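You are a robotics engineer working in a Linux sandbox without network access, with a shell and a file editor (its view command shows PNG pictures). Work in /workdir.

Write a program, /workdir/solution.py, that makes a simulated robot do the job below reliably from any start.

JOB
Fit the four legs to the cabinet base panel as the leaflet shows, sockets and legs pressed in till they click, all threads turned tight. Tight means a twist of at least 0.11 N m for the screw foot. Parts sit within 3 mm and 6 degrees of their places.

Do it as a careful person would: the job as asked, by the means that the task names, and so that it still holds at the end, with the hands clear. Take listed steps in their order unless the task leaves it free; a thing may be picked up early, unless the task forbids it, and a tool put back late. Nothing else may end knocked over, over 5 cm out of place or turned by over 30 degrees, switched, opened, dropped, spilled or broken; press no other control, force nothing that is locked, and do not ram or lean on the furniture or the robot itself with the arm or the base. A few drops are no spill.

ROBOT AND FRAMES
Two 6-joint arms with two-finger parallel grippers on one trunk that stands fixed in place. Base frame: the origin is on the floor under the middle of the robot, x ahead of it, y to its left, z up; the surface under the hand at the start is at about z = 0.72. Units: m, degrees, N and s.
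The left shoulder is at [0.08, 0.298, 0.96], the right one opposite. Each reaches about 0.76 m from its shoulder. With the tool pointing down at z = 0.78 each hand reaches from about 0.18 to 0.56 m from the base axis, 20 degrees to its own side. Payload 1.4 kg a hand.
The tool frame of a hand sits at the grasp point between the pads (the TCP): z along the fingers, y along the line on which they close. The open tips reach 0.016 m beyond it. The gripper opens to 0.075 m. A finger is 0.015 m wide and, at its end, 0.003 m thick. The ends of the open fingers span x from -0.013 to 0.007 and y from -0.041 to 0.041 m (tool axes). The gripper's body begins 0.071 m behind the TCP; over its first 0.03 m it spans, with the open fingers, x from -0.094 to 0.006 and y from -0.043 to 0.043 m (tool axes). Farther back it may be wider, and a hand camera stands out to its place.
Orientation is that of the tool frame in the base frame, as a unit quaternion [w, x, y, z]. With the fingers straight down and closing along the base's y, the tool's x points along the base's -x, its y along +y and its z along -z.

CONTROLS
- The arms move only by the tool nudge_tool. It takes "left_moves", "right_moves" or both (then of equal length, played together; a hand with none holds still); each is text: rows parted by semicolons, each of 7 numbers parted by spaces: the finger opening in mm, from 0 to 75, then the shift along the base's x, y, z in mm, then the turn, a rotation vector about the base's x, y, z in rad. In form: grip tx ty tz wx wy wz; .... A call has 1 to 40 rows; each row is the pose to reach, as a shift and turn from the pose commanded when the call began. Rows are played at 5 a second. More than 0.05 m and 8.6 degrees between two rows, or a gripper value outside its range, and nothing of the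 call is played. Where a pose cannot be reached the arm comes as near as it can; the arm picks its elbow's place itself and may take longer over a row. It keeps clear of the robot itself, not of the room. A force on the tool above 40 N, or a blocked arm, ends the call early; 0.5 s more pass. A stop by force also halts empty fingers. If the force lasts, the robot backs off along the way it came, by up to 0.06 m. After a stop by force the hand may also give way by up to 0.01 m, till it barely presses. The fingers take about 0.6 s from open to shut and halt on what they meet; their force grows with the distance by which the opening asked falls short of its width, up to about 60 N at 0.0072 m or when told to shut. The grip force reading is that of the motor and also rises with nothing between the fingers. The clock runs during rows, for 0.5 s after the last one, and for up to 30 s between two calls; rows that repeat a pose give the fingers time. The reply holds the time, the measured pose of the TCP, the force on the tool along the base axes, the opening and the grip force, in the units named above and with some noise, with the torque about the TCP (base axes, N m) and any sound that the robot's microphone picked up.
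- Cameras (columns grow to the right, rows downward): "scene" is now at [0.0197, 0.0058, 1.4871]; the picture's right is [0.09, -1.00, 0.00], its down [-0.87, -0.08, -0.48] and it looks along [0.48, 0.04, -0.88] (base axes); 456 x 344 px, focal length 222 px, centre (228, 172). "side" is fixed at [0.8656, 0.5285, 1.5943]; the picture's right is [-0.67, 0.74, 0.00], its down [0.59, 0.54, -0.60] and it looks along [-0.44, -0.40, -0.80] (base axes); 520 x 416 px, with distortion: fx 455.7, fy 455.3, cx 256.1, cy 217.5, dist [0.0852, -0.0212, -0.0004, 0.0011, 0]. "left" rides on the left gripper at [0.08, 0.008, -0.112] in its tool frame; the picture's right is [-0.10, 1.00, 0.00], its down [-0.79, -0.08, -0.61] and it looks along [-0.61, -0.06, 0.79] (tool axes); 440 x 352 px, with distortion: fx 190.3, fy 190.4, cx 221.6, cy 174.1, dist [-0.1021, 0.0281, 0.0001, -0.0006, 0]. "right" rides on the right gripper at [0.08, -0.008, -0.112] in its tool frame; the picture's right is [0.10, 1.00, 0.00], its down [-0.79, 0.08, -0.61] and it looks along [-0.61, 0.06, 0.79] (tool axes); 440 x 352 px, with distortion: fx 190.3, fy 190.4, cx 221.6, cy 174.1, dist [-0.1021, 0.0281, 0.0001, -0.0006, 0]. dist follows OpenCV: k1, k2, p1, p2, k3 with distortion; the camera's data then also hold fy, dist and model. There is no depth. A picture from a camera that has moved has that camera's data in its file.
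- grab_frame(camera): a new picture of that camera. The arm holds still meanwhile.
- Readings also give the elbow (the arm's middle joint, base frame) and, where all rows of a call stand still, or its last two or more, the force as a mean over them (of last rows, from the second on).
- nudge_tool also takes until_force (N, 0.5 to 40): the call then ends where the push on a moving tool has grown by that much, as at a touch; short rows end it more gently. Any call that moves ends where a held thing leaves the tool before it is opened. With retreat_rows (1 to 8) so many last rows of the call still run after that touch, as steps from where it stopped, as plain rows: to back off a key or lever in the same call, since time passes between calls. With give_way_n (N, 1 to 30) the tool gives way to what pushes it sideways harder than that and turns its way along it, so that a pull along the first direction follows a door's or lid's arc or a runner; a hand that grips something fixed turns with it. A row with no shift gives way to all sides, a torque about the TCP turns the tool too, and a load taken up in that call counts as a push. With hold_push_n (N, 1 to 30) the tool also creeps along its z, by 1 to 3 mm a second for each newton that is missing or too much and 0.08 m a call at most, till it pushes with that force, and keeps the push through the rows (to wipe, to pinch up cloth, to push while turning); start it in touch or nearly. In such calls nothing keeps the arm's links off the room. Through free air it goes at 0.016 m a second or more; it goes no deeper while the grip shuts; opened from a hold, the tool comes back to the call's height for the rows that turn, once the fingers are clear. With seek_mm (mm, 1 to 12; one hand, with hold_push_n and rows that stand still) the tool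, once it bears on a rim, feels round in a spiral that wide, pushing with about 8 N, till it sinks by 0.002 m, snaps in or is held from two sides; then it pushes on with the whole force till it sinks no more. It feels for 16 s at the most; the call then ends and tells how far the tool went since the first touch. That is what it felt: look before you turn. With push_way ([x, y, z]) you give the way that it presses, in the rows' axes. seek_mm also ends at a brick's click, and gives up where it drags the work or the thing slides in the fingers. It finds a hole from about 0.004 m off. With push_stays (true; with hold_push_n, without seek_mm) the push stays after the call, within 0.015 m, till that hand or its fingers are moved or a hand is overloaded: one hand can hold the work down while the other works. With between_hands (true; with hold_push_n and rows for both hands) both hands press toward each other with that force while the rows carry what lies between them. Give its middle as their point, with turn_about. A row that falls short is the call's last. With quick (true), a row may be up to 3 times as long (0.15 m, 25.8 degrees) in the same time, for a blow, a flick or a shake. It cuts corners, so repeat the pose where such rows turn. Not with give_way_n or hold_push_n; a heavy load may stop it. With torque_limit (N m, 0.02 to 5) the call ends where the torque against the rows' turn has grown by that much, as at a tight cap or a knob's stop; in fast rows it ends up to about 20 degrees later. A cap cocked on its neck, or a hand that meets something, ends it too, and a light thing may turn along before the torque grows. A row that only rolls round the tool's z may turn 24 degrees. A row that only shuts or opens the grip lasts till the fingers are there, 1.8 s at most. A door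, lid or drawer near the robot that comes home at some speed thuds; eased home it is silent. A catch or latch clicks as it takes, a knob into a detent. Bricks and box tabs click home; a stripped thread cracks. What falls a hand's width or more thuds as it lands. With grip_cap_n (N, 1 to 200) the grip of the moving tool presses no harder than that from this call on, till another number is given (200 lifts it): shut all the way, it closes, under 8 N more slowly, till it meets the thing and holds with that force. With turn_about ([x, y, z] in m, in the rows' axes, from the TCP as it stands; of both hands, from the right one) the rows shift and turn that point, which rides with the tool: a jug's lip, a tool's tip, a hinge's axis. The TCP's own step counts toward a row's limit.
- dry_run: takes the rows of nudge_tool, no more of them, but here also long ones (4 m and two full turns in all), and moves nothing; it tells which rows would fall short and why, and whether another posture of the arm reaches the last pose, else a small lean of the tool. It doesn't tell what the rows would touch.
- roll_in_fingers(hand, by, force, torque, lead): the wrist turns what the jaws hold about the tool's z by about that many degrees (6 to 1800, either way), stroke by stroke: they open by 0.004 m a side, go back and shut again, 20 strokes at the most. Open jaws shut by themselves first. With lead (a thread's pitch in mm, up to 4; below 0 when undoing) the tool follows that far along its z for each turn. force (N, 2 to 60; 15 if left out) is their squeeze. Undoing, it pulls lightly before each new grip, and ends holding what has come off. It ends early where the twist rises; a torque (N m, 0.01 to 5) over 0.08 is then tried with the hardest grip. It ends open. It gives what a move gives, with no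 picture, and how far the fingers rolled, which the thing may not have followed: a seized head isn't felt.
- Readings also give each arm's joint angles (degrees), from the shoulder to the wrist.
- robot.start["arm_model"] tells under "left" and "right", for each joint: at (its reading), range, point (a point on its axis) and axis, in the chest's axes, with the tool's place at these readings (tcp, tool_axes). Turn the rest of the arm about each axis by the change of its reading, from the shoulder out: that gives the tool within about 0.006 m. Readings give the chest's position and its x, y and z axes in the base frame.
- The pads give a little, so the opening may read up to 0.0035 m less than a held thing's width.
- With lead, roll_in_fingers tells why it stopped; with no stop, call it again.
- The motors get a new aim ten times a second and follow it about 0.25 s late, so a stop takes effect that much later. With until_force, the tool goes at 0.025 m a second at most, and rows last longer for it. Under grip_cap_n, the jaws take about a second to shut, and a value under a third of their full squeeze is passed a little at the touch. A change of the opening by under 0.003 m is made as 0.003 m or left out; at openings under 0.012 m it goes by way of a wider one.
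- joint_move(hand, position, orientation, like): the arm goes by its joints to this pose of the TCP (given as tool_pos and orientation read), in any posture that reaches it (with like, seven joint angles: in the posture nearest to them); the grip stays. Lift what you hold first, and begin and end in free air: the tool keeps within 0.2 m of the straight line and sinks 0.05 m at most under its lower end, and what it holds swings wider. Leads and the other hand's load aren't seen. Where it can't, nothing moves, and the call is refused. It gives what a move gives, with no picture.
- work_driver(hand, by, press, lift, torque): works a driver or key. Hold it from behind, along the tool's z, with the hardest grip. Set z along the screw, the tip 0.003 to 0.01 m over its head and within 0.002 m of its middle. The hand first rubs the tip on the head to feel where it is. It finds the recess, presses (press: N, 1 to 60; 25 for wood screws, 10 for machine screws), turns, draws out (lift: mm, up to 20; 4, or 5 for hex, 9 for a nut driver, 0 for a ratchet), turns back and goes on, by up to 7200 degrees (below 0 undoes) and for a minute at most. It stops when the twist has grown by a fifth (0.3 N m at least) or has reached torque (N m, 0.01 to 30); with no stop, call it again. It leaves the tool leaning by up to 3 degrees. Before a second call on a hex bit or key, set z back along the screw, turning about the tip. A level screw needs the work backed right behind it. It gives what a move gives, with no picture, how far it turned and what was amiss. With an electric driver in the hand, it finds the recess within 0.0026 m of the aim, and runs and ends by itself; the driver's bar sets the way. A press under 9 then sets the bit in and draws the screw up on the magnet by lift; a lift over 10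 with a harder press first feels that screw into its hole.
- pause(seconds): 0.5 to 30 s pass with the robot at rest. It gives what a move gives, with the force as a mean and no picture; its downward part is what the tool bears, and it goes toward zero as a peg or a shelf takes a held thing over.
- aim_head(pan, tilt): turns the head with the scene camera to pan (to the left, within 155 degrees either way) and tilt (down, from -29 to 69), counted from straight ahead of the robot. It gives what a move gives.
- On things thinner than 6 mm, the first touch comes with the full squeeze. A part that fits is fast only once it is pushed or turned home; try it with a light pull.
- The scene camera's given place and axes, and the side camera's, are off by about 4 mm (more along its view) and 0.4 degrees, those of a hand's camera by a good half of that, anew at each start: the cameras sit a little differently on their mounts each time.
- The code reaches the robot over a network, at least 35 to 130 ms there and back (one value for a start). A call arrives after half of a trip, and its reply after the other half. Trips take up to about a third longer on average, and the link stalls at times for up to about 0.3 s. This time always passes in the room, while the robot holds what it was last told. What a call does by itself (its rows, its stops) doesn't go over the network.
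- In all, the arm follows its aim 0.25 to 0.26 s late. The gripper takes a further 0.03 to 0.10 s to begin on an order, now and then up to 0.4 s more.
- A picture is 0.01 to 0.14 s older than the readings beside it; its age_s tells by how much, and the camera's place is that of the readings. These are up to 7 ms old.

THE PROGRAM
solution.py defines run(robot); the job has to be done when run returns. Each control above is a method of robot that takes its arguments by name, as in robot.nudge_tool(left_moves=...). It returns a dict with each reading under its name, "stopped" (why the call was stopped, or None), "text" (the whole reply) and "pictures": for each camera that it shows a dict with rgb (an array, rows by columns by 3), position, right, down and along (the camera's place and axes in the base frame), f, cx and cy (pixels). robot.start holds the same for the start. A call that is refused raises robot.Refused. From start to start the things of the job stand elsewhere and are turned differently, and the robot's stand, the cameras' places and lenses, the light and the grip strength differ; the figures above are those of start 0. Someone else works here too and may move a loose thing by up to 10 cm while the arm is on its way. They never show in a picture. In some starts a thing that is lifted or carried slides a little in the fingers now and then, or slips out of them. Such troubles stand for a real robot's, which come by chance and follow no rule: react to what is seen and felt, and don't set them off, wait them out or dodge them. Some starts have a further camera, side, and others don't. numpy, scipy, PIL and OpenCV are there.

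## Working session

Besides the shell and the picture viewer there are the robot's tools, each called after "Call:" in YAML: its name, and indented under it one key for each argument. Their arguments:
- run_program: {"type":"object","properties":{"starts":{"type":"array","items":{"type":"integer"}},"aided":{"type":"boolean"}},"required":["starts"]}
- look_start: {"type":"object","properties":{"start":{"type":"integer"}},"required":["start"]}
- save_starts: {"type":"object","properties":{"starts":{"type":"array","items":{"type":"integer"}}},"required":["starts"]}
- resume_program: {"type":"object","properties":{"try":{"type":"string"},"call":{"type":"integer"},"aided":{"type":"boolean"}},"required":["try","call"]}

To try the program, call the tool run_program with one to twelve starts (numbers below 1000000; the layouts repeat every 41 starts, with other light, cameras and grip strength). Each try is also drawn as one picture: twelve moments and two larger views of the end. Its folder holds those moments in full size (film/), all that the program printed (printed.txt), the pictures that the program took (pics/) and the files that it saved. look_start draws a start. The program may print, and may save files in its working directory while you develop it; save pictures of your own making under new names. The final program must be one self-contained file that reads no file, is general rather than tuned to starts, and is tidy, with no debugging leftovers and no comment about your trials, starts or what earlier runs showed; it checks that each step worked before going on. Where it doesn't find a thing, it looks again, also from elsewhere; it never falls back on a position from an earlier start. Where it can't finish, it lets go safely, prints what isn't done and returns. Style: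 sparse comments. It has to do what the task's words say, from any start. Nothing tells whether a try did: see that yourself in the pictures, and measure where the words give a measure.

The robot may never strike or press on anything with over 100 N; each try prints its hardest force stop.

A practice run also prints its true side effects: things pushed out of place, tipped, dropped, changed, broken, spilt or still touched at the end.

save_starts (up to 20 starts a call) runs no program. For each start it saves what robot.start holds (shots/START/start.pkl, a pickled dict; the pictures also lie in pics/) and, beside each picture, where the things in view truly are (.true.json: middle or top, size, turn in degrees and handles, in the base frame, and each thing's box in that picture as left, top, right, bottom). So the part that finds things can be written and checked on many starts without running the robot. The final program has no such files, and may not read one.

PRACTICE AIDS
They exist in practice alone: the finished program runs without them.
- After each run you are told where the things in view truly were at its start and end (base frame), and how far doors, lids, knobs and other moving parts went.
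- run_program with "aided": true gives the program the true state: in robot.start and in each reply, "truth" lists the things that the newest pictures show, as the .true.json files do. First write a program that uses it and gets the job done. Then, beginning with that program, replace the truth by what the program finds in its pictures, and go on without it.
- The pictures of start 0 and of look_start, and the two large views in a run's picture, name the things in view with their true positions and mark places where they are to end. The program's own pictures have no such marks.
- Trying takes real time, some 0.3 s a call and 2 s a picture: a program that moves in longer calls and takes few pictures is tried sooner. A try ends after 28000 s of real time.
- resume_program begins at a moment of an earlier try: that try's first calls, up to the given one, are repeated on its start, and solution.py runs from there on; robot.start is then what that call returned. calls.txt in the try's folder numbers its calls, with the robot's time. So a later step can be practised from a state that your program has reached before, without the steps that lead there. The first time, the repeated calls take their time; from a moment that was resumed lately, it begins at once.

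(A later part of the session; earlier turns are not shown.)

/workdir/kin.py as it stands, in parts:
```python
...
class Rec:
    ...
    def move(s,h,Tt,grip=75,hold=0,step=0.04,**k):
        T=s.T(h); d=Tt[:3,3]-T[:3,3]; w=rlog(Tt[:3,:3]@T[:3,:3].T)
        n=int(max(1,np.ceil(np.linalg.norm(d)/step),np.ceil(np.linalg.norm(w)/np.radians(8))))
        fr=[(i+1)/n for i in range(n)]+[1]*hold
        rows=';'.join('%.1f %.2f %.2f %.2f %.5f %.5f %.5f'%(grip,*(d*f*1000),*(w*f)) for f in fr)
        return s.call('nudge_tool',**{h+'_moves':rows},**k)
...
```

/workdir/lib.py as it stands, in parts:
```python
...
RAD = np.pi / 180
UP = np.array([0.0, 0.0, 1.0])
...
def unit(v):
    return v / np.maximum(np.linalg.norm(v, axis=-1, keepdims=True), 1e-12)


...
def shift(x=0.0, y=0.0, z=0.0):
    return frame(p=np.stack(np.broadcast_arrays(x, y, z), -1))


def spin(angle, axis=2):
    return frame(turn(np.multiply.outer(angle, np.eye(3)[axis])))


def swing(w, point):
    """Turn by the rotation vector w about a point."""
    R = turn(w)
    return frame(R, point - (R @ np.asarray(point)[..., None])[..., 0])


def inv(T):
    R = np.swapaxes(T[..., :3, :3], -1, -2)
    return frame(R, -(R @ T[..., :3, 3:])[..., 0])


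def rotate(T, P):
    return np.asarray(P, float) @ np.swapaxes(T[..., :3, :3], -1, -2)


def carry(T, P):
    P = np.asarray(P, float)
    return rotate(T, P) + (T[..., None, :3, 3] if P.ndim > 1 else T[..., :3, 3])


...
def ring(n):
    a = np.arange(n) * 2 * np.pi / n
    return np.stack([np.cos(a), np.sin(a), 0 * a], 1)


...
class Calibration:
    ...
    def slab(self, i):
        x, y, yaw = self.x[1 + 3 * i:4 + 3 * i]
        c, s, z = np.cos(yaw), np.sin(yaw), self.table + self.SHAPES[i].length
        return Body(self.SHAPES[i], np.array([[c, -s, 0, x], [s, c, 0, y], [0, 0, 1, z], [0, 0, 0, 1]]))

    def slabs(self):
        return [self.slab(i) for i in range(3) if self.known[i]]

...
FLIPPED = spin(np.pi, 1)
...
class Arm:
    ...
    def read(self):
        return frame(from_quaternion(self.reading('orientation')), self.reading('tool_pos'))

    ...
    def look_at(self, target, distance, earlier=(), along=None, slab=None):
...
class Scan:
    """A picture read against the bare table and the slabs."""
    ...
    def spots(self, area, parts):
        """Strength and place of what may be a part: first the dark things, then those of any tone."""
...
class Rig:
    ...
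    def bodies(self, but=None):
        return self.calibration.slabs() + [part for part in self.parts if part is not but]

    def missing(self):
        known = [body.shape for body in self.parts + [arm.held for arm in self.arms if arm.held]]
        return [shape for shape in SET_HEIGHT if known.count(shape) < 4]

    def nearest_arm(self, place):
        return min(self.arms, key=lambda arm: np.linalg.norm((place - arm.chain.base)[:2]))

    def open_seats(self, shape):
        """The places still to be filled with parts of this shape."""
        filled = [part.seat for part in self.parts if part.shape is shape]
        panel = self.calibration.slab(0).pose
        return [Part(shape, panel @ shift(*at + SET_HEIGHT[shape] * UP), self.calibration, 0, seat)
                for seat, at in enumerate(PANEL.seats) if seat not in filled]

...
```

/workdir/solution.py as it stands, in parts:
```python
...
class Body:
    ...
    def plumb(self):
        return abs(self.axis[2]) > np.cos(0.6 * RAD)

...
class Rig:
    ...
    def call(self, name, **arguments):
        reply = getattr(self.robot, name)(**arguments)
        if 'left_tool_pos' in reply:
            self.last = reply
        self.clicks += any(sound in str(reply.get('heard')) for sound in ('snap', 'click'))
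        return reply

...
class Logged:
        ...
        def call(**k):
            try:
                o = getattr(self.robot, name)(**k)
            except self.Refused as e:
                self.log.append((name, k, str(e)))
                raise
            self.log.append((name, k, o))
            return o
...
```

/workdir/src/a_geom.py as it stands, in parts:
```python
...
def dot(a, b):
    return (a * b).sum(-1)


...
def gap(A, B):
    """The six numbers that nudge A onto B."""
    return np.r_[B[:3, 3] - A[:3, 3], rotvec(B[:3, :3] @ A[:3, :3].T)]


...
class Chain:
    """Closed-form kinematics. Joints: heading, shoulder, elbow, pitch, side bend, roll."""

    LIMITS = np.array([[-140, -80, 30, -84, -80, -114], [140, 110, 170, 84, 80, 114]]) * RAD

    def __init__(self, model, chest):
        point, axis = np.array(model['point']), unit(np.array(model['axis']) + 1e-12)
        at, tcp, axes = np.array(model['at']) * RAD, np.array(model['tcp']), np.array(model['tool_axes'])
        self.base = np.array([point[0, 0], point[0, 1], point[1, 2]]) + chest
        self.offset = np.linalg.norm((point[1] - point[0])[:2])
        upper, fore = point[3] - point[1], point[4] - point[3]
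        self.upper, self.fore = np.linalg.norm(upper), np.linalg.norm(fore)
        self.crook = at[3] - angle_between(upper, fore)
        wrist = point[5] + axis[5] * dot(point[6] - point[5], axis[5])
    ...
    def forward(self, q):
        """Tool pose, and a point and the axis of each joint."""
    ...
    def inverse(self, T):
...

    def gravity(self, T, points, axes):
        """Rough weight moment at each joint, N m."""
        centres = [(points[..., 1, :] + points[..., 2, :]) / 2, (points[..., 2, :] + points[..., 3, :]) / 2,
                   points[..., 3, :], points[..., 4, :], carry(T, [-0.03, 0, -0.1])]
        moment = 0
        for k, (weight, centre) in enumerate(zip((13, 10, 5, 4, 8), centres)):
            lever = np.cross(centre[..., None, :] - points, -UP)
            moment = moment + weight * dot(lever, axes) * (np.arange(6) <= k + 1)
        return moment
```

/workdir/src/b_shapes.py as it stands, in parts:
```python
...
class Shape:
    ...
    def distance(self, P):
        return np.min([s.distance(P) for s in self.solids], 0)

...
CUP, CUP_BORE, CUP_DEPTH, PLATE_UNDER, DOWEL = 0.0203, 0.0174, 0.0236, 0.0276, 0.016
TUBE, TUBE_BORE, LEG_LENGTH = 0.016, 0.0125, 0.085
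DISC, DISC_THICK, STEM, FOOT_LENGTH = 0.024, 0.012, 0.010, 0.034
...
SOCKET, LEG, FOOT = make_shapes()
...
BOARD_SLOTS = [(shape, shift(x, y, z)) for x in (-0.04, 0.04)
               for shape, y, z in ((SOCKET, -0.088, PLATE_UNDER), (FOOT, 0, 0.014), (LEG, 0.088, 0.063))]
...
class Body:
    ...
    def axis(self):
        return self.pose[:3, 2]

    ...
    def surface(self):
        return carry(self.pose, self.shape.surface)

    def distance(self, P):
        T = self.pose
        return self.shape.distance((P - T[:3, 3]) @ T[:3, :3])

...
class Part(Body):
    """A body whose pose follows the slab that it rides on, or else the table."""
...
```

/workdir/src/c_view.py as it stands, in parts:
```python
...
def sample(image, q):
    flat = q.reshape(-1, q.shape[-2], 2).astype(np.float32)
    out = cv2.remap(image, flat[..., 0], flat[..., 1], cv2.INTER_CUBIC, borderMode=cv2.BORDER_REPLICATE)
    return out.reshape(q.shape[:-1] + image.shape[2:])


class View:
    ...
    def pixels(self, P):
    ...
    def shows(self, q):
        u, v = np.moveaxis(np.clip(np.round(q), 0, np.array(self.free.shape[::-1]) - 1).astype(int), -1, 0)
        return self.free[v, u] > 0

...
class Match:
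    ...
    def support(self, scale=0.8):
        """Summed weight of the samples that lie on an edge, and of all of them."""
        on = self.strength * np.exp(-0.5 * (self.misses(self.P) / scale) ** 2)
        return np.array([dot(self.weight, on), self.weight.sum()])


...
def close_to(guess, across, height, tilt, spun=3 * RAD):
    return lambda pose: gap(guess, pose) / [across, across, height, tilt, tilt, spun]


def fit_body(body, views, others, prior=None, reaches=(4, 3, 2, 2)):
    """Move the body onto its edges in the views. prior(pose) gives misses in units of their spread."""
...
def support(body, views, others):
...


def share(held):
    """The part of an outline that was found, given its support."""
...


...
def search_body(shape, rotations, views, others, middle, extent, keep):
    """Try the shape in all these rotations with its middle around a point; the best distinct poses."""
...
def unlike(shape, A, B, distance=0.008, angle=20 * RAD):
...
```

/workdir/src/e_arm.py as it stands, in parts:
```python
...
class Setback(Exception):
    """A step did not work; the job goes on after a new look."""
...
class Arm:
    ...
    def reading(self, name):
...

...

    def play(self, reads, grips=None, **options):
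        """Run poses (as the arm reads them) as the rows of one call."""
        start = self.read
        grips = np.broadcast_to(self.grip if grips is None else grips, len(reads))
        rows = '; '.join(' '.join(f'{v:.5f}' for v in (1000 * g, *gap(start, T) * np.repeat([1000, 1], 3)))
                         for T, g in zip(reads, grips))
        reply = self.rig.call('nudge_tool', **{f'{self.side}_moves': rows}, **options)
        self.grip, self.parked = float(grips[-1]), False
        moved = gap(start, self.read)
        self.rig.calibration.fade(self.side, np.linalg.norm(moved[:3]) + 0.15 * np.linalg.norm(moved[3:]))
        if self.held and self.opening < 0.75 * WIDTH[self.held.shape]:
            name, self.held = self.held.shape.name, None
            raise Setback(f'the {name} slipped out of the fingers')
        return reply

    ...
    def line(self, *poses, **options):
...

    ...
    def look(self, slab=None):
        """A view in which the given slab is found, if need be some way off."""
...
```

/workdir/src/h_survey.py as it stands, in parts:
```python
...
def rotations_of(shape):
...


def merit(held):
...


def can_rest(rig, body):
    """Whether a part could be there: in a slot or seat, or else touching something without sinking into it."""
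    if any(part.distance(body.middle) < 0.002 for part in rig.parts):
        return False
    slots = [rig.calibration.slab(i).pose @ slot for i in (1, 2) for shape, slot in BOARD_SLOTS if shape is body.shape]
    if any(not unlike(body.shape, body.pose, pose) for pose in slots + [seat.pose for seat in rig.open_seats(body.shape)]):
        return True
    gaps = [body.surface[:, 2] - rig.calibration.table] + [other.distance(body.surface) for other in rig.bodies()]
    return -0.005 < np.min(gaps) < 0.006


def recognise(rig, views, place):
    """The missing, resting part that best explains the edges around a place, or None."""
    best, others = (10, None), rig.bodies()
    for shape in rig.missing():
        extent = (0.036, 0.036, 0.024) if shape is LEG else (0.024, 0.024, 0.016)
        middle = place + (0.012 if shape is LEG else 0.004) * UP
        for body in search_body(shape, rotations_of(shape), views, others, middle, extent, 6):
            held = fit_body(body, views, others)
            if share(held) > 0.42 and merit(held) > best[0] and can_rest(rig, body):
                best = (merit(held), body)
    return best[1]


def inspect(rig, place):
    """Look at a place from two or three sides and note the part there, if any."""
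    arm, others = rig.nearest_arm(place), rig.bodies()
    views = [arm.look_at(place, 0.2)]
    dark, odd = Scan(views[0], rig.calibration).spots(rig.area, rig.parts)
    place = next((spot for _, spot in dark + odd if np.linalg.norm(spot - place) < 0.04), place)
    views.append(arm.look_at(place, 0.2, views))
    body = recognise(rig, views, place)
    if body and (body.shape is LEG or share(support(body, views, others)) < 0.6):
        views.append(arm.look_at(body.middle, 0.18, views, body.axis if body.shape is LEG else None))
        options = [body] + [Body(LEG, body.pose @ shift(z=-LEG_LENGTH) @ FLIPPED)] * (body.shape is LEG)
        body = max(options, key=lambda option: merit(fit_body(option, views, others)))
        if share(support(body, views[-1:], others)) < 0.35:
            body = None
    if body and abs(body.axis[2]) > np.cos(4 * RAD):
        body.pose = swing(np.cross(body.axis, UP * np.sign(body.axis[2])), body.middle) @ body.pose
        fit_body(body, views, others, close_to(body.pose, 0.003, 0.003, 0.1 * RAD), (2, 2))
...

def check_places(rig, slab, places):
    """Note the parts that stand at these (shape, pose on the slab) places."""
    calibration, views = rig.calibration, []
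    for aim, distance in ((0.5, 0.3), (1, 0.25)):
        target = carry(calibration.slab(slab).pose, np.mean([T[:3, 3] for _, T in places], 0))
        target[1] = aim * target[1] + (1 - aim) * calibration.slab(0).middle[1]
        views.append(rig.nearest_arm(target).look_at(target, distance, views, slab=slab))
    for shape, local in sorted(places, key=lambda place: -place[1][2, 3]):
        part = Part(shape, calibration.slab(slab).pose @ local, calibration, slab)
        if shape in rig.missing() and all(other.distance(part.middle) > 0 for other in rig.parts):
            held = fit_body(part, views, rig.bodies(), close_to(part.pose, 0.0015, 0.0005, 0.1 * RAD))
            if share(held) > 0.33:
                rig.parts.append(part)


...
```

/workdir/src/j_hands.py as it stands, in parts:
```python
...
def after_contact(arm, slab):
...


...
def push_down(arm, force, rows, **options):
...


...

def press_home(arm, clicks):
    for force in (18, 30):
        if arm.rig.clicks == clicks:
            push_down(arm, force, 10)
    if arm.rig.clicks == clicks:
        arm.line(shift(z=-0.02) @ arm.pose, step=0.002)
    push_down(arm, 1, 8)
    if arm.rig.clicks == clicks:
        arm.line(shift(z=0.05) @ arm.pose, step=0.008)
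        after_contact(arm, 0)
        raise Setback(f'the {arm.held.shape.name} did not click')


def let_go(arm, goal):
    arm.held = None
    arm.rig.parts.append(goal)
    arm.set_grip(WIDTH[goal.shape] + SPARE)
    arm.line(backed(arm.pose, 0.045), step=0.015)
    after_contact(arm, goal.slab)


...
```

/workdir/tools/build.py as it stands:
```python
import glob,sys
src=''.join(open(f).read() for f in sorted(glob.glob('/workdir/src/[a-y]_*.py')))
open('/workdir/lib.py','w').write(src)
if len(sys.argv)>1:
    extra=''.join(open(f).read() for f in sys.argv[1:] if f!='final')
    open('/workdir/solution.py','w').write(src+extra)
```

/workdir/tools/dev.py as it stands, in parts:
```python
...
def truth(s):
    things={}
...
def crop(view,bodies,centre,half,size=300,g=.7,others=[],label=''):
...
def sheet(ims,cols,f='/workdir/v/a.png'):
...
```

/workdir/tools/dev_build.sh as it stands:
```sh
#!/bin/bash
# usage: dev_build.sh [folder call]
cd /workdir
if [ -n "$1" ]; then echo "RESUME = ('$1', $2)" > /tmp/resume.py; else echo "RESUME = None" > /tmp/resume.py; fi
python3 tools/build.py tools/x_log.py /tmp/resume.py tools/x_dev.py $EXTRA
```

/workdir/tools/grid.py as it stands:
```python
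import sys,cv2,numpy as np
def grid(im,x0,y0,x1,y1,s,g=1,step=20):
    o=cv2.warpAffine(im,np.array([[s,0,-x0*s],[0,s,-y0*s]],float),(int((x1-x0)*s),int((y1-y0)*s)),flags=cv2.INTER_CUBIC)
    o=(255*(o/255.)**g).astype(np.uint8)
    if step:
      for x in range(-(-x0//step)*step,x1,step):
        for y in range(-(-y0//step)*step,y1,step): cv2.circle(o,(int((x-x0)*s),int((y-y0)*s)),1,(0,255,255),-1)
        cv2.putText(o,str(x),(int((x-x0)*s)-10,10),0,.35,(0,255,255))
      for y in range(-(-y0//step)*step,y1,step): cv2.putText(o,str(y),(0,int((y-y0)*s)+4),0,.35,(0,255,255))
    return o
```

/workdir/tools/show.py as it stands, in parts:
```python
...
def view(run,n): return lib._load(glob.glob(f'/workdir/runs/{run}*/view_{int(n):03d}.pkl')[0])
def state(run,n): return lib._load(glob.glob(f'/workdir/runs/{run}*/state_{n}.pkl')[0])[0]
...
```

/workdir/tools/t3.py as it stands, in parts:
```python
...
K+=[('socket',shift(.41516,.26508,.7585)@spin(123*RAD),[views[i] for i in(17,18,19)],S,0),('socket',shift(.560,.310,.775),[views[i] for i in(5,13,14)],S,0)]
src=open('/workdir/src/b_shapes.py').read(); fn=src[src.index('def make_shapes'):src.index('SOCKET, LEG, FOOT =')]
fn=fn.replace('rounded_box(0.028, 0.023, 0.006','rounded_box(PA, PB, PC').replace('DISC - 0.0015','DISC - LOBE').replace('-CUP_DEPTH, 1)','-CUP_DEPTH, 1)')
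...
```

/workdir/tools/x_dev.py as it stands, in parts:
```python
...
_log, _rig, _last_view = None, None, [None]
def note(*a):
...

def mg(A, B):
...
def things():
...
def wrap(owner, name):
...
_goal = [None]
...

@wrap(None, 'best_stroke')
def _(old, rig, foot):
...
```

View /workdir/v/a.png

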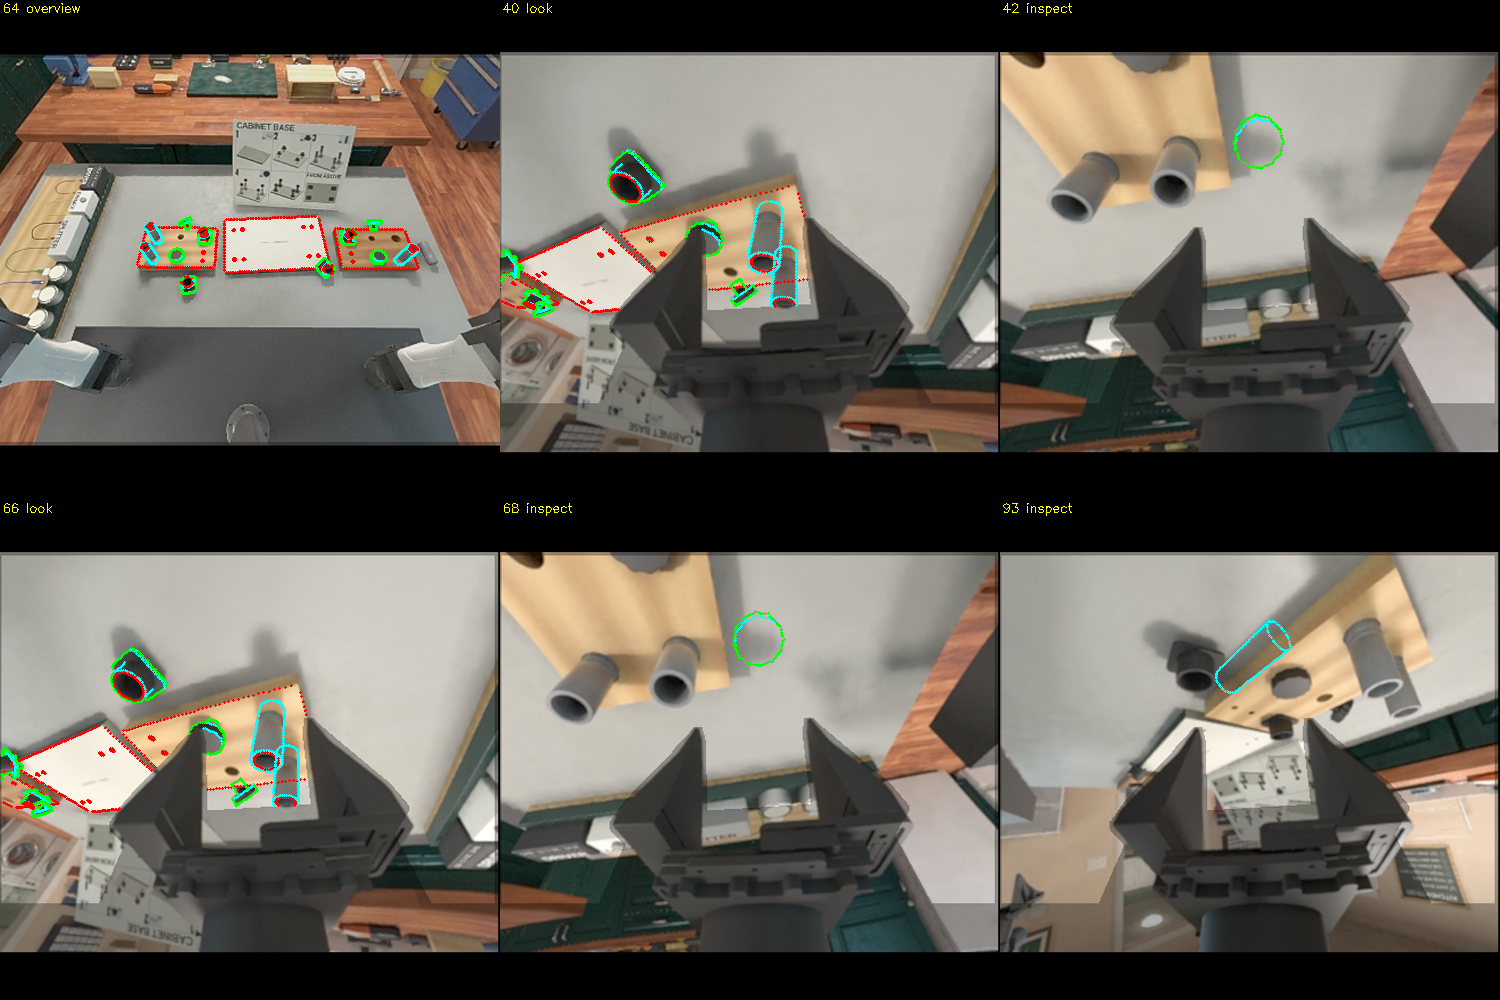

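```bash
cd /workdir; mkdir -p bak/src_0300 && cp src/*.py bak/src_0300/; python3 - <<'E'
import re
p='src/h_survey.py'; s=open(p).read()
a=s.index('def can_rest'); b=s.index('def check_places')
new='''def can_rest(rig, body):
    """Whether a part could be there: in a slot or seat, or else borne by things that it does not sink into."""
    if any(part.distance(body.middle) < 0.002 for part in rig.parts):
        return False
    slots = [rig.calibration.slab(i).pose @ slot for i in (1, 2) for shape, slot in BOARD_SLOTS if shape is body.shape]
    if any(not unlike(body.shape, body.pose, pose) for pose in slots + [seat.pose for seat in rig.open_seats(body.shape)]):
        return True
    gaps = np.min([body.surface[:, 2] - rig.calibration.table] + [other.distance(body.surface) for other in rig.bodies()], 0)
    props = (body.surface[gaps < 0.006] - body.middle)[:, :2]
    return gaps.min() > -0.005 and len(props) > 0 and (props @ ring(12)[:, :2].T).max(0).min() > -0.008


def recognise(rig, views, place):
    """The missing, resting part that best explains the edges around a place, or None."""
    best, others = (10, None), rig.bodies()
    trials = [(shape, place) for shape in rig.missing()] + [(LEG, place + 0.045 * way) for way in ring(6) if LEG in rig.missing()]
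    for shape, middle in trials:
        if best[1] and middle is not place:
            break
        extent = np.array([0.024, 0.024, 0.016]) * (1.5 if shape is LEG else 1)
        for body in search_body(shape, rotations_of(shape), views, others, middle + (extent[2] - 0.012) * UP, extent, 6):
            held = fit_body(body, views, others)
            if share(held) > (0.55 if shape is LEG else 0.42) and merit(held) > best[0] and can_rest(rig, body):
                best = (merit(held), body)
    return best[1]


def bead_marks(leg, view):
    """How plainly rings show where the bead of a leg would be."""
    toward = unit(carry(inv(leg.pose), view.eye) * [1, 1, 0])
    P = TUBE * rotate(spin(np.linspace(-0.9, 0.9, 24)), toward) + np.linspace(*BEAD, 9)[:, None, None] * UP
    q = view.pixels(carry(leg.pose, P))
    bands = np.log(sample(view.grey, q) + 8).reshape(9, 4, 6).mean(2)
    return np.abs(np.diff(bands, 2, axis=0)).mean() * view.shows(q).all()


def inspect(rig, place):
    """Look at a place from two or three sides and note the part there, if any."""
    arm, others = rig.nearest_arm(place), rig.bodies()
    views = [arm.look_at(place, 0.2)]
    dark, odd = Scan(views[0], rig.calibration).spots(rig.area, rig.parts)
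    place = next((spot for _, spot in dark + odd if np.linalg.norm(spot - place) < 0.04), place)
    views.append(arm.look_at(place, 0.2, views))
    body = recognise(rig, views, place)
    if body and (body.shape is LEG or share(support(body, views, others)) < 0.6):
        views.append(arm.look_at(body.middle, 0.18, views))
        held = fit_body(body, views, others)
        if body.shape is LEG:
            other = Body(LEG, body.pose @ shift(z=-LEG_LENGTH) @ FLIPPED)
            body = max(body, other, key=lambda leg: sum(bead_marks(leg, view) for view in views))
            held = fit_body(body, views, others)
        if share(support(body, views[-1:], others)) < 0.35 or (body.shape is LEG and share(held) < 0.56):
            body = None
    if body and abs(body.axis[2]) > np.cos(4 * RAD):
        body.pose = swing(np.cross(body.axis, UP * np.sign(body.axis[2])), body.middle) @ body.pose
        fit_body(body, views, others, close_to(body.pose, 0.003, 0.003, 0.1 * RAD), (2, 2))
    if body:
        under = [i for i, slab in enumerate(rig.calibration.slabs()) if slab.distance(body.middle - 0.03 * UP) < 0]
        rig.parts.append(Part(body.shape, body.pose, rig.calibration, *under[:1]))


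'''
open(p,'w').write(s[:a]+new+s[b:])
p='src/b_shapes.py'; s=open(p).read()
s=s.replace("TUBE, TUBE_BORE, LEG_LENGTH = 0.016, 0.0125, 0.085","TUBE, TUBE_BORE, LEG_LENGTH, BEAD = 0.016, 0.0125, 0.085, (-0.0565, -0.0445)")
open(p,'w').write(s)
E
python3 tools/build.py; cat > tools/t20.py <<'E'
import sys; sys.path.insert(0,'/workdir/tools')
from show import *
rig=state('016_start23',93)
rig.parts=[p for p in rig.parts if not (p.shape is LEG and p.slab is None)]
print([x.name for x in rig.missing()])
ims=[]
for (a,b),place in [((35,37),(0.426,-0.608,.741)),((40,42),(0.347,0.341,.741)),((45,47),(0.332,-0.254,.741)),((50,52),(0.273,0.197,.741)),((55,57),(0.614,-0.32,.741)),((60,62),(0.355,0.237,.741)),((73,76),(0.433,-0.61,.742)),((89,91),(0.355,0.25,.742))]:
    try: views=[view('016_start23',n)[1] for n in (a,b)]
    except Exception as e: print(a,b,'none'); continue
    place=np.array(place)
    dark,odd=Scan(views[0],rig.calibration).spots(rig.area,rig.parts)
    place=next((spot for _,spot in dark+odd if np.linalg.norm(spot-place)<0.04),place)
    t=time.time(); body=recognise(rig,views,place)
    print(a,b,place,body and (body.middle,body.axis,share(support(body,views,rig.bodies()))),round(time.time()-t,1))
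    if body:
        o=Body(LEG, body.pose @ shift(z=-LEG_LENGTH) @ FLIPPED)
        print([bead_marks(body,v) for v in views],[bead_marks(o,v) for v in views])
        ims+=[crop(v,[body],body.middle,.08) for v in views]
if ims: sheet(ims,4)
E
ls runs/016_start23/view_0[6-9]*; python3 tools/t20.py
```

```text
runs/016_start23/view_060.pkl
runs/016_start23/view_062.pkl
runs/016_start23/view_064.pkl
runs/016_start23/view_066.pkl
runs/016_start23/view_068.pkl
runs/016_start23/view_071.pkl
runs/016_start23/view_073.pkl
runs/016_start23/view_076.pkl
runs/016_start23/view_079.pkl
runs/016_start23/view_081.pkl
runs/016_start23/view_084.pkl
runs/016_start23/view_086.pkl
runs/016_start23/view_089.pkl
runs/016_start23/view_091.pkl
runs/016_start23/view_093.pkl
runs/016_start23/view_095.pkl
runs/016_start23/view_099.pkl
['leg']
35 37 [ 0.44 -0.58  0.74] (array([ 0.43, -0.63,  0.74]), array([-0.99, -0.14, -0.08]), np.float64(0.6028528985535544)) 2.0
[np.float32(0.06806089), np.float32(0.0644682)] [np.float32(0.0058977604), np.float32(0.006116969)]
40 42 [0.35 0.35 0.74] None 2.3
45 47 [ 0.33 -0.26  0.74] None 2.5
50 52 [0.28 0.21 0.74] None 2.5
55 57 [ 0.62 -0.33  0.74] (array([ 0.65, -0.29,  0.74]), array([-0.04,  0.99,  0.1 ]), np.float64(0.5787898637893429)) 1.1
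[np.float32(0.0043659382), np.float32(0.0055266446)] [np.float32(0.0054603303), np.float32(0.004825541)]
60 62 [0.35 0.24 0.74] None 2.6
73 76 [ 0.46 -0.61  0.74] (array([ 0.45, -0.63,  0.74]), array([ 1.  ,  0.06, -0.07]), np.float64(0.5748103502071155)) 2.4
[np.float32(0.03722586), np.float32(0.034880638)] [np.float32(0.005533133), np.float32(0.004522187)]
89 91 [0.35 0.25 0.74] None 2.6
```

View /workdir/v/a.png

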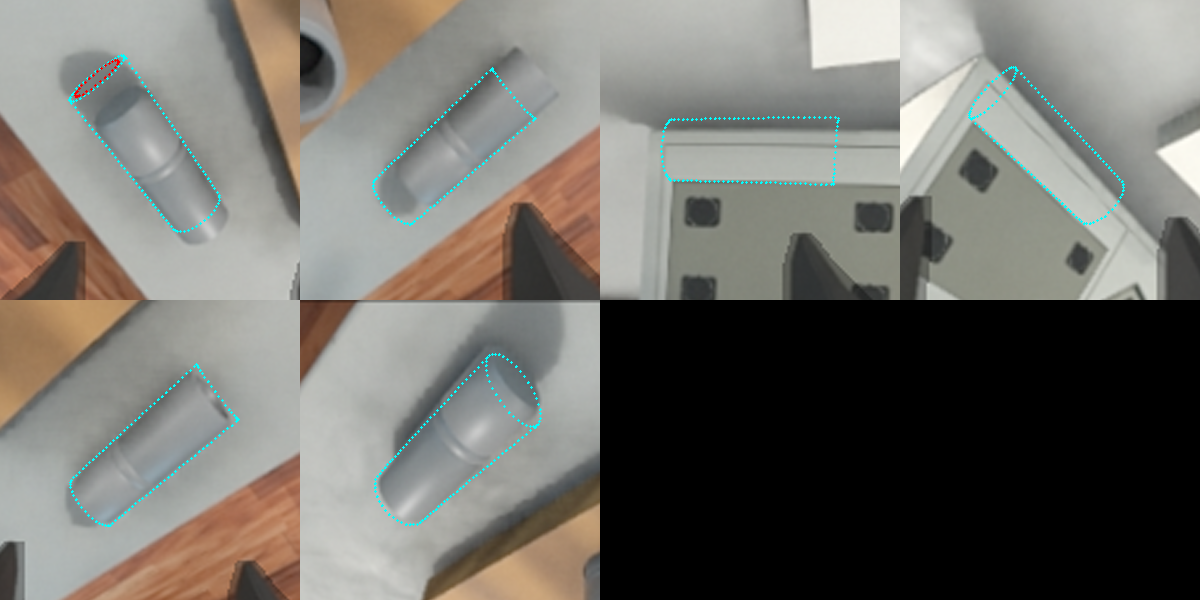

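```bash
cd /workdir; ls runs; find runs -name "*.pkl" ! -name "view_*" ! -name "state_*" ! -name log.pkl | head -40; ls tools; python3 - <<'E'
import sys; sys.path.insert(0,'tools')
from dev import *
for s in range(40):
    L=[(t['centre'],t['tilt']) for t in truth(s) if t['name']=='cabinet leg' and (t['tilt']>3 or abs(t['centre'][2]-0.768)>0.003)]
    if L: print(s,L)
E
```

```text
002_start1
004_start0
005_start13
006_start16
006_start2
007_start0
008_start0
009_start0
010_start0
011_start0
012_start0
013_start0
014_start0
015_start0
016_start23
016_start33
runs/006_start2/data.pkl
runs/008_start0/views.pkl
runs/006_start16/data.pkl
runs/009_start0/views.pkl
runs/011_start0/views.pkl
runs/012_start0/views.pkl
runs/007_start0/views.pkl
runs/010_start0/views.pkl
runs/004_start0/pnp.pkl
runs/013_start0/views.pkl
build.py
crops.py
dev.py
dev_build.sh
err1.py
fing.py
fitdims.py
geo1.py
grid.py
lay.py
mont.py
pnp1.py
show.py
t1.py
t10.py
t11.py
t12.py
t13.py
t14.py
t15.py
t16.py
t17.py
t2.py
t20.py
t3.py
t4.py
t5.py
t6.py
t7.py
t8.py
t9.py
up.py
x_data.py
x_dev.py
x_exp.py
x_help.py
x_log.py
2 [([0.456, 0.498, 0.736], 90)]
3 [([0.281, -0.477, 0.736], 90)]
5 [([0.337, 0.376, 0.736], 90)]
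7 [([0.488, -0.591, 0.736], 90)]
8 [([0.423, -0.57, 0.736], 90)]
10 [([0.283, 0.276, 0.736], 90)]
12 [([0.46, 0.419, 0.736], 90)]
14 [([0.338, -0.59, 0.736], 90)]
15 [([0.455, 0.447, 0.763], 0)]
16 [([0.538, -0.446, 0.763], 0)]
17 [([0.368, 0.387, 0.736], 90)]
20 [([0.593, 0.358, 0.736], 90)]
22 [([0.609, 0.324, 0.736], 90)]
23 [([0.451, -0.636, 0.736], 90)]
26 [([0.312, -0.574, 0.736], 90)]
27 [([0.483, 0.478, 0.736], 90)]
29 [([0.468, -0.639, 0.736], 90)]
30 [([0.419, -0.541, 0.736], 90)]
33 [([0.29, 0.365, 0.736], 90)]
34 [([0.549, -0.65, 0.736], 90)]
35 [([0.655, 0.401, 0.736], 90)]
36 [([0.63, -0.488, 0.736], 90)]
38 [([0.551, -0.541, 0.736], 90)]
39 [([0.663, 0.356, 0.736], 90)]
```

```bash
cd /workdir; python3 - <<'E'
p='src/h_survey.py'; s=open(p).read()
a=s.index('def recognise'); b=s.index('def check_places')
new='''def bead_marks(leg, view):
    """From 0 to 1, how plainly rings show where the bead of a leg would be."""
    toward = unit(carry(inv(leg.pose), view.eye) * [1, 1, 0])
    P = TUBE * rotate(spin(np.linspace(-0.9, 0.9, 24)), toward) + np.linspace(*BEAD, 9)[:, None, None] * UP
    q = view.pixels(carry(leg.pose, P))
    bands = np.log(sample(view.grey, q) + 8).reshape(9, 4, 6).mean(2)
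    return np.clip(np.abs(np.diff(bands, 2, axis=0)).mean() / 0.015 - 0.6, 0, 1) * view.shows(q).all()


def fit_resting(body, views, others):
    """Fit a body, exactly upright or level if it is nearly so. Gives its merit, or zero if it does not show."""
    held = fit_body(body, views, others)
    upright = abs(body.axis[2]) > np.cos(4 * RAD)
    if upright or (body.shape is LEG and abs(body.axis[2]) < np.sin(9 * RAD)):
        way = unit(body.axis * ([0, 0, 1] if upright else [1, 1, 0]))
        body.pose = swing(np.cross(body.axis, way), body.middle) @ body.pose
        held = fit_body(body, views, others, close_to(body.pose, 0.003, 0.003, 0.1 * RAD), (3, 2, 2))
    if body.shape is not LEG:
        return merit(held) * (share(held) > 0.42)
    marks = sum(bead_marks(body, view) for view in views)
    return (merit(held) + 12 * marks) * (share(held) > (0.45 if marks > 0.7 else 0.7))


def tell_ends(leg, views, others):
    """The best readings of a leg's outline: either end on top, and anywhere along its axis."""
    def worth(body):
        return merit(support(body, views, others)) + 12 * sum(bead_marks(body, view) for view in views)

    readings = []
    for pose in (leg.pose, leg.pose @ shift(z=-LEG_LENGTH) @ FLIPPED):
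        readings.append(max((Body(LEG, pose @ shift(z=z)) for z in np.arange(-0.024, 0.025, 0.002)), key=worth))
    return readings


def likeliest(rig, bodies, views):
    """Merit and body of the best among these, once fitted, that can rest where it is."""
    merits = [fit_resting(body, views, rig.bodies()) for body in bodies]
    return max([(10, None)] + [(m, body) for m, body in zip(merits, bodies) if m > 10 and can_rest(rig, body)], key=lambda o: o[0])


def recognise(rig, views, place):
    """The missing part that best explains the edges around a place, or None. A leg may lie beside its shadow."""
    others, bodies = rig.bodies(), []
    for shape in rig.missing():
        extent = np.array([0.024, 0.024, 0.016]) * (1.5 if shape is LEG else 1)
        for way in [0 * UP] + (list(ring(5)) if shape is LEG else []):
            middle = place + 0.04 * way + (extent[2] - 0.012) * UP
            found = search_body(shape, rotations_of(shape), views, others, middle, extent, 3 if shape is LEG else 6)
            if shape is LEG:
                found = tell_ends(max(found, key=lambda leg: merit(fit_body(leg, views, others))), views, others)
            bodies += found
    return likeliest(rig, bodies, views)[1]


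def inspect(rig, place):
    """Look at a place from two or three sides and note the part there, if any."""
    arm, others = rig.nearest_arm(place), rig.bodies()
    views = [arm.look_at(place, 0.2)]
    dark, odd = Scan(views[0], rig.calibration).spots(rig.area, rig.parts)
    place = next((spot for _, spot in dark + odd if np.linalg.norm(spot - place) < 0.04), place)
    views.append(arm.look_at(place, 0.2, views))
    body = recognise(rig, views, place)
    if body and (body.shape is LEG or share(support(body, views, others)) < 0.6):
        views.append(arm.look_at(body.middle, 0.18, views, body.axis if body.shape is LEG else None))
        body = likeliest(rig, tell_ends(body, views, others) if body.shape is LEG else [body], views)[1]
    if body and share(support(body, views[-1:], others)) > 0.35:
        under = [i for i, slab in enumerate(rig.calibration.slabs()) if slab.distance(body.middle - 0.03 * UP) < 0]
        rig.parts.append(Part(body.shape, body.pose, rig.calibration, *under[:1]))


'''
open(p,'w').write(s[:a]+new+s[b:])
E
python3 tools/build.py; python3 tools/t20.py
```

```text
['leg']
35 37 [ 0.44 -0.58  0.74] (array([ 0.45, -0.63,  0.74]), array([0.99, 0.1 , 0.  ]), np.float64(0.8107500194486967)) 3.6
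[np.float32(1.0), np.float32(1.0)] [np.float32(0.0), np.float32(0.0)]
40 42 [0.35 0.35 0.74] None 3.5
45 47 [ 0.33 -0.26  0.74] None 3.8
50 52 [0.28 0.21 0.74] None 3.9
55 57 [ 0.62 -0.33  0.74] None 3.7
60 62 [0.35 0.24 0.74] None 4.1
73 76 [ 0.46 -0.61  0.74] (array([ 0.45, -0.63,  0.74]), array([0.99, 0.1 , 0.  ]), np.float64(0.7757884779000276)) 4.0
[np.float32(1.0), np.float32(1.0)] [np.float32(0.0), np.float32(0.0)]
89 91 [0.35 0.25 0.74] None 4.0
```

View /workdir/v/a.png

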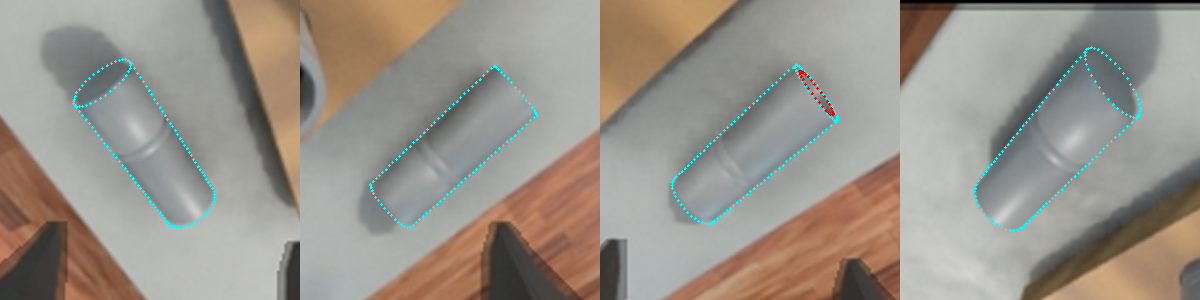

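```bash
cd /workdir; python3 - <<'E'
p='src/j_hands.py'; s=open(p).read()
a=s.index('def press_home'); b=s.index('def let_go')
new='''def lean(arm, posture, give, before, force):
    """Go from one downward force to another, each joint led by as much as it will give, so that the push stays plumb."""
    aims = arm.chain.forward(posture + np.outer(np.linspace(before, force, abs(force - before) // 3 + 2), give))[0]
    return arm.play([*aims[1:], aims[-1]], start=aims[0])


def press_home(arm, clicks):
    posture, force = arm.chain.inverse(arm.read), 0
    give = arm.chain.give(posture, (arm.read @ arm.held.pose)[:3, 3])
    while arm.rig.clicks == clicks and force < 48:
        before, force = force, max(force + 6, 12)
        if lean(arm, posture, give, before, force)['stopped']:
            break
    else:
        lean(arm, posture, give, force, 0)
    push_down(arm, 1, 5)
    if arm.rig.clicks == clicks:
        arm.line(shift(z=0.05) @ arm.pose, step=0.008)
        after_contact(arm, 0)
        raise Setback(f'the {arm.held.shape.name} did not click')


'''
open(p,'w').write(s[:a]+new+s[b:])
p='src/e_arm.py'; s=open(p).read()
s=s.replace('''    def play(self, reads, grips=None, **options):
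        """Run poses (as the arm reads them) as the rows of one call."""
        start = self.read
''','''    def play(self, reads, grips=None, start=None, **options):
        """Run poses (as the arm reads them) as the rows of one call, counted from start or from where it is."""
        before = self.read
        start = before if start is None else start
''').replace("moved = gap(start, self.read)","moved = gap(before, self.read)")
open(p,'w').write(s)
p='src/a_geom.py'; s=open(p).read()
s=s.replace('''    def gravity(self''','''    def give(self, q, point):
        """How far each joint yields for each newton with which the hand presses down at a point."""
        _, points, axes = self.forward(q)
        return dot(np.cross(point - points, -UP), axes) * self.SOFTNESS

    def gravity(self''').replace('''[140, 110, 170, 84, 80, 114]]) * RAD
''','''[140, 110, 170, 84, 80, 114]]) * RAD
    SOFTNESS = np.array([0.24, 0.24, 0.25, 1.9, 2.0, 1.9]) * RAD
''')
open(p,'w').write(s)
p='tools/x_dev.py'; s=open(p).read()
s=s.replace('''@wrap(None, 'best_stroke')''','''@wrap(None, 'lean')
def _(old, arm, posture, give, before, force):
    r = old(arm, posture, give, before, force)
    note('  lean', force, mg(_goal[0].pose, arm.pose @ arm.held.pose), 'F', arm.reading('contact_force'), 'M', arm.reading('moment'))
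    return r


@wrap(None, 'best_stroke')''')
open(p,'w').write(s)
E
cat > /tmp/x_stop.py <<'E'


_n = [0]


@wrap(None, 'carry_out')
def _(old, move):
    old(move)
    _n[0] += 1
    move.arm.look(0)
    note('panel', (_rig.calibration.x[1:4] * [1000, 1000, 1 / RAD]).round(1), [t['centre'] for t in things() if 'panel' in t['name']])
    if _n[0] >= STOP_AFTER:
        raise SystemExit


STOP_AFTER = 3
E
EXTRA=/tmp/x_stop.py tools/dev_build.sh 016_start33 107; tail -5 solution.py
```

```text
    if _n[0] >= STOP_AFTER:
        raise SystemExit


STOP_AFTER = 3
```

Call:
resume_program:
  try: "runs/016_start33"
  call: 107
  aided: true

```text
start 33: the program ran to its end; ended at 350 s after 78 calls; force stops 0; side effects: none; picture: runs/017_start33/film.png
truly, at the start (base frame, m): cabinet base panel middle [0.54, 0.0, 0.729], turned -90.0 degrees; leg socket middle [0.389, 0.307, 0.739], turned 23.0 degrees; leg socket middle [0.616, 0.214, 0.742], turned -107.0 degrees; leg socket middle [0.582, -0.261, 0.756], turned 178.0 degrees; leg socket middle [0.418, -0.14, 0.746], turned -1.0 degrees; cabinet leg middle [0.29, 0.365, 0.736], turned 116.0 degrees; cabinet leg middle [0.555, 0.433, 0.767], turned 0.0 degrees; cabinet leg middle [0.577, -0.437, 0.767], turned 178.0 degrees; cabinet leg middle [0.497, -0.434, 0.767], turned 178.0 degrees; screw foot middle [0.475, 0.345, 0.744], turned 0.0 degrees; screw foot middle [0.555, 0.345, 0.744], turned 0.0 degrees; screw foot middle [0.579, -0.349, 0.744], turned 178.0 degrees; screw foot middle [0.499, -0.346, 0.744], turned 178.0 degrees; brown parts board middle [0.539, -0.347, 0.733], turned 178.0 degrees; pine parts board middle [0.515, 0.345, 0.733], turned 0.0 degrees
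truly, at the end (base frame, m): cabinet base panel middle [0.544, -0.001, 0.729], turned -91.0 degrees; leg socket middle [0.607, 0.128, 0.747], turned 89.0 degrees; leg socket middle [0.483, 0.129, 0.747], turned -91.0 degrees; leg socket middle [0.604, -0.132, 0.747], turned -90.0 degrees; leg socket middle [0.48, -0.131, 0.747], turned -91.0 degrees; cabinet leg middle [0.607, 0.128, 0.786], turned 128.0 degrees; cabinet leg middle [0.555, 0.433, 0.767], turned 0.0 degrees; cabinet leg middle [0.577, -0.437, 0.767], turned 178.0 degrees; cabinet leg middle [0.497, -0.434, 0.767], turned 178.0 degrees; screw foot middle [0.475, 0.345, 0.744], turned 0.0 degrees; screw foot middle [0.555, 0.345, 0.744], turned 0.0 degrees; screw foot middle [0.579, -0.349, 0.744], turned 178.0 degrees; screw foot middle [0.499, -0.346, 0.744], turned 178.0 degrees; cabinet leaflet middle [0.797, -0.024, 0.853], turned -91.0 degrees; pine parts board middle [0.515, 0.345, 0.733], turned 0.0 degrees
```

```bash
cd /workdir; cut -c1-200 runs/017_start33/dev.txt
```

```text
107 233s -- state 107 real 199
107 233s PLAN left socket[0.293, -0.075, 0.743]/98 -> 3 socket[0.481, 0.127, 0.747]/0 cost 3.05 pitch 55 tool tilts [43, 55] cpu 1.9
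110 244s   look 0:0.92/36 2:0.54/12
110 244s   confirm 0.79/79 [ 0.5 -0.5 -0.5  0.5 -0.3 -0.1] TRUE[-0.9  0.9  0.3] tilt 97 est 97.2
116 249s   confirm 0.76/88 [-0.7 -0.1 -0.6  0.4 -0.3 -2.4] TRUE[-2.5  0.6  1.1] tilt 97 est 96.7
121 254s   in hand 0.83/69 [ 0.7  0.1  0.5  0.  -0.  -0.1] w 39.6 0:0.96/37 TRUE[-2.5  1.5  1.4] tilt 97 est 96.7
123 259s   look 0:0.90/176 1:0.93/86 2:0.53/15
123 259s   in hand 0.77/63 [-0.8  0.  -0.9 -0.1 -3.6  0. ] w 39.4 0:0.90/176 1:0.93/86 2:0.53/15 TRUE[-1.7  0.5  1.4] tilt 4 est 3.8
125 261s   look 0:0.94/147 1:0.91/88 2:0.30/15
125 261s   in hand 0.77/63 [-0.   0.1  0.   0.  -0.   0. ] w 39.4 0:0.94/147 1:0.91/88 2:0.30/15 TRUE[-1.8  0.4  1.5] tilt 0 est 0.6
129 266s   push 4  [ 0.7 -0.2 13. ] -> [ 2.7 -0.2 -0.5  0.2 -0.6  0.4] F [-6.9  1.5  8.4]
130 268s   ! {} None snap [-6.6, 1.1, 18.5]
130 268s   lean 12 [ 1.2  0.8 -3.8  0.  -0.9  0.3] F [-6.6  1.1 18.5] M [-0.15  0.13 -0.13]
131 270s   lean 0 [ 3.8  0.  -1.1 -0.1 -0.9  0.3] F [-2.   0.1  0.7] M [-0.05 -0.49  0.04]
132 271s   push 1  [ 3.8  0.  -1.1] -> [ 3.8  0.1 -1.4 -0.1 -0.9  0.2] F [-3.9  0.3  3.2]
135 274s   look 0:0.84/240 1:0.94/88 2:0.53/14
135 274s panel [542.7  -4.5  89.1] [[0.541, 0.0, 0.729]]
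135 274s -- state 135 real 251
135 274s PLAN right socket[0.417, -0.14, 0.746]/34 -> 1 socket[0.479, -0.133, 0.748]/0 cost 0.31 pitch -20 tool tilts [15, 20] cpu 0.7
138 282s   confirm 0.78/139 [ 1.7 -3.4  0.2  1.1  0.5  0. ] TRUE[-1.1 -0.3  0.1] tilt 34 est 33.6
142 286s   confirm 0.84/144 [ 0.4  0.3 -0.2  0.4  0.1  0.3] TRUE[-1.4 -0.6  0.4] tilt 34 est 33.5
145 290s   in hand 0.69/93 [ 0.1 -0.2 -0.3 -0.4  4.3 -0.3] w 40.5 0:0.86/169 1:0.94/60 2:0.94/91 TRUE[-0.5 -0.2  1.3] tilt 35 est 29.1
147 294s   in hand 0.82/101 [-0.2 -0.1  0.8  0.2 -5.2  0.2] w 40.5 0:0.88/123 TRUE[-1.6 -0.7  0.8] tilt 6 est 5.8
149 295s   in hand 0.80/101 [ 0.  0.  0.  0. -0. -0.] w 40.5 0:0.91/123 TRUE[-2.  -0.2  0.2] tilt 1 est 0.4
153 300s   push 4  [ 0.4 -0.1 12.9] -> [ 0.3  1.7 -0.4  1.2  0.3 -0.3] F [-0.6 -0.9  7.7]
154 302s   lean 12 [-0.9  1.9 -3.1  1.9  0.7 -0.4] F [-0.2 -4.9 19.2] M [-0.34  0.01 -0.01]
155 304s   ! {} None snap [1.1, -5.6, 22.8]
155 304s   lean 18 [-1.9  1.5 -5.6  2.3  1.  -0.5] F [ 1.1 -5.6 22.8] M [-0.31 -0.07 -0.06]
156 306s   lean 0 [ 0.6  2.4 -0.9  2.1  0.4 -0.5] F [-0.2 -4.   4. ] M [ 0.29 -0.31 -0.29]
157 307s   push 1  [ 0.6  2.4 -0.9] -> [ 0.6  2.3 -1.2  2.   0.3 -0.5] F [-2.9 -3.6  4.9]
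160 310s panel [542.9  -4.2  89.1] [[0.541, 0.0, 0.729]]
160 310s -- state 160 real 300
160 310s PLAN left leg[0.299, 0.365, 0.737]/90 -> 2 leg[0.607, 0.125, 0.786]/0 cost 2.09 pitch 55 tool tilts [35, 55] cpu 3.6
163 321s   confirm 0.59/91 [-0.5 -1.1 -0.4  0.6  0.3  0.3] TRUE[-1.   0.2  0. ] tilt 90 est 89.2
166 324s   confirm 0.66/91 [-0.2  1.5 -0.5  0.5  0.2  0.2] TRUE[-1.  -1.3  0.8] tilt 90 est 88.6
170 328s   in hand 0.72/65 [ 3.3  0.2 -0.8  0.3 -2.5 -0.4] w 30.8 1:0.99/40 TRUE[-2.3  0.9  0.2] tilt 90 est 85.8
173 335s   in hand 0.74/65 [ 0.5  0.   0.3 -0.   0.   0. ] w 30.8 0:0.84/201 2:0.78/145 TRUE[-0.8 -0.2  1.3] tilt 4 est 0.2
175 336s   in hand 0.82/65 [-0.1 -0.2  0.4 -0.1  1.6  0.2] w 30.8 0:0.84/205 2:0.68/137 TRUE[ 0.5 -0.8  1. ] tilt 4 est 1.6
179 343s   push 4  [ 0.8  0.2 26.2] -> [ 0.6 -0.8 -1.2 -0.8 -0.3 -0.2] F [-3.   2.3  7.1]
180 344s   ! {} None snap [-11.0, 6.6, 21.0]
180 344s   lean 12 [ 0.6 -0.5 -6.3 -1.4 -0.5 -0.5] F [-11.    6.6  21. ] M [ 0.29 -0.34  0.11]
181 346s   lean 0 [ 2.7 -2.  -1.9 -1.2 -0.9 -0.7] F [-1.6  3.   0.6] M [-0.62 -0.17 -0.27]
182 348s   push 1  [ 2.7 -2.  -1.9] -> [ 2.7 -2.  -2.5 -1.2 -0.8 -0.6] F [-1.8  4.1  5.3]
185 350s panel [544.9  -5.9  88.7] [[0.544, -0.001, 0.729]]
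185 350s END real 361
```

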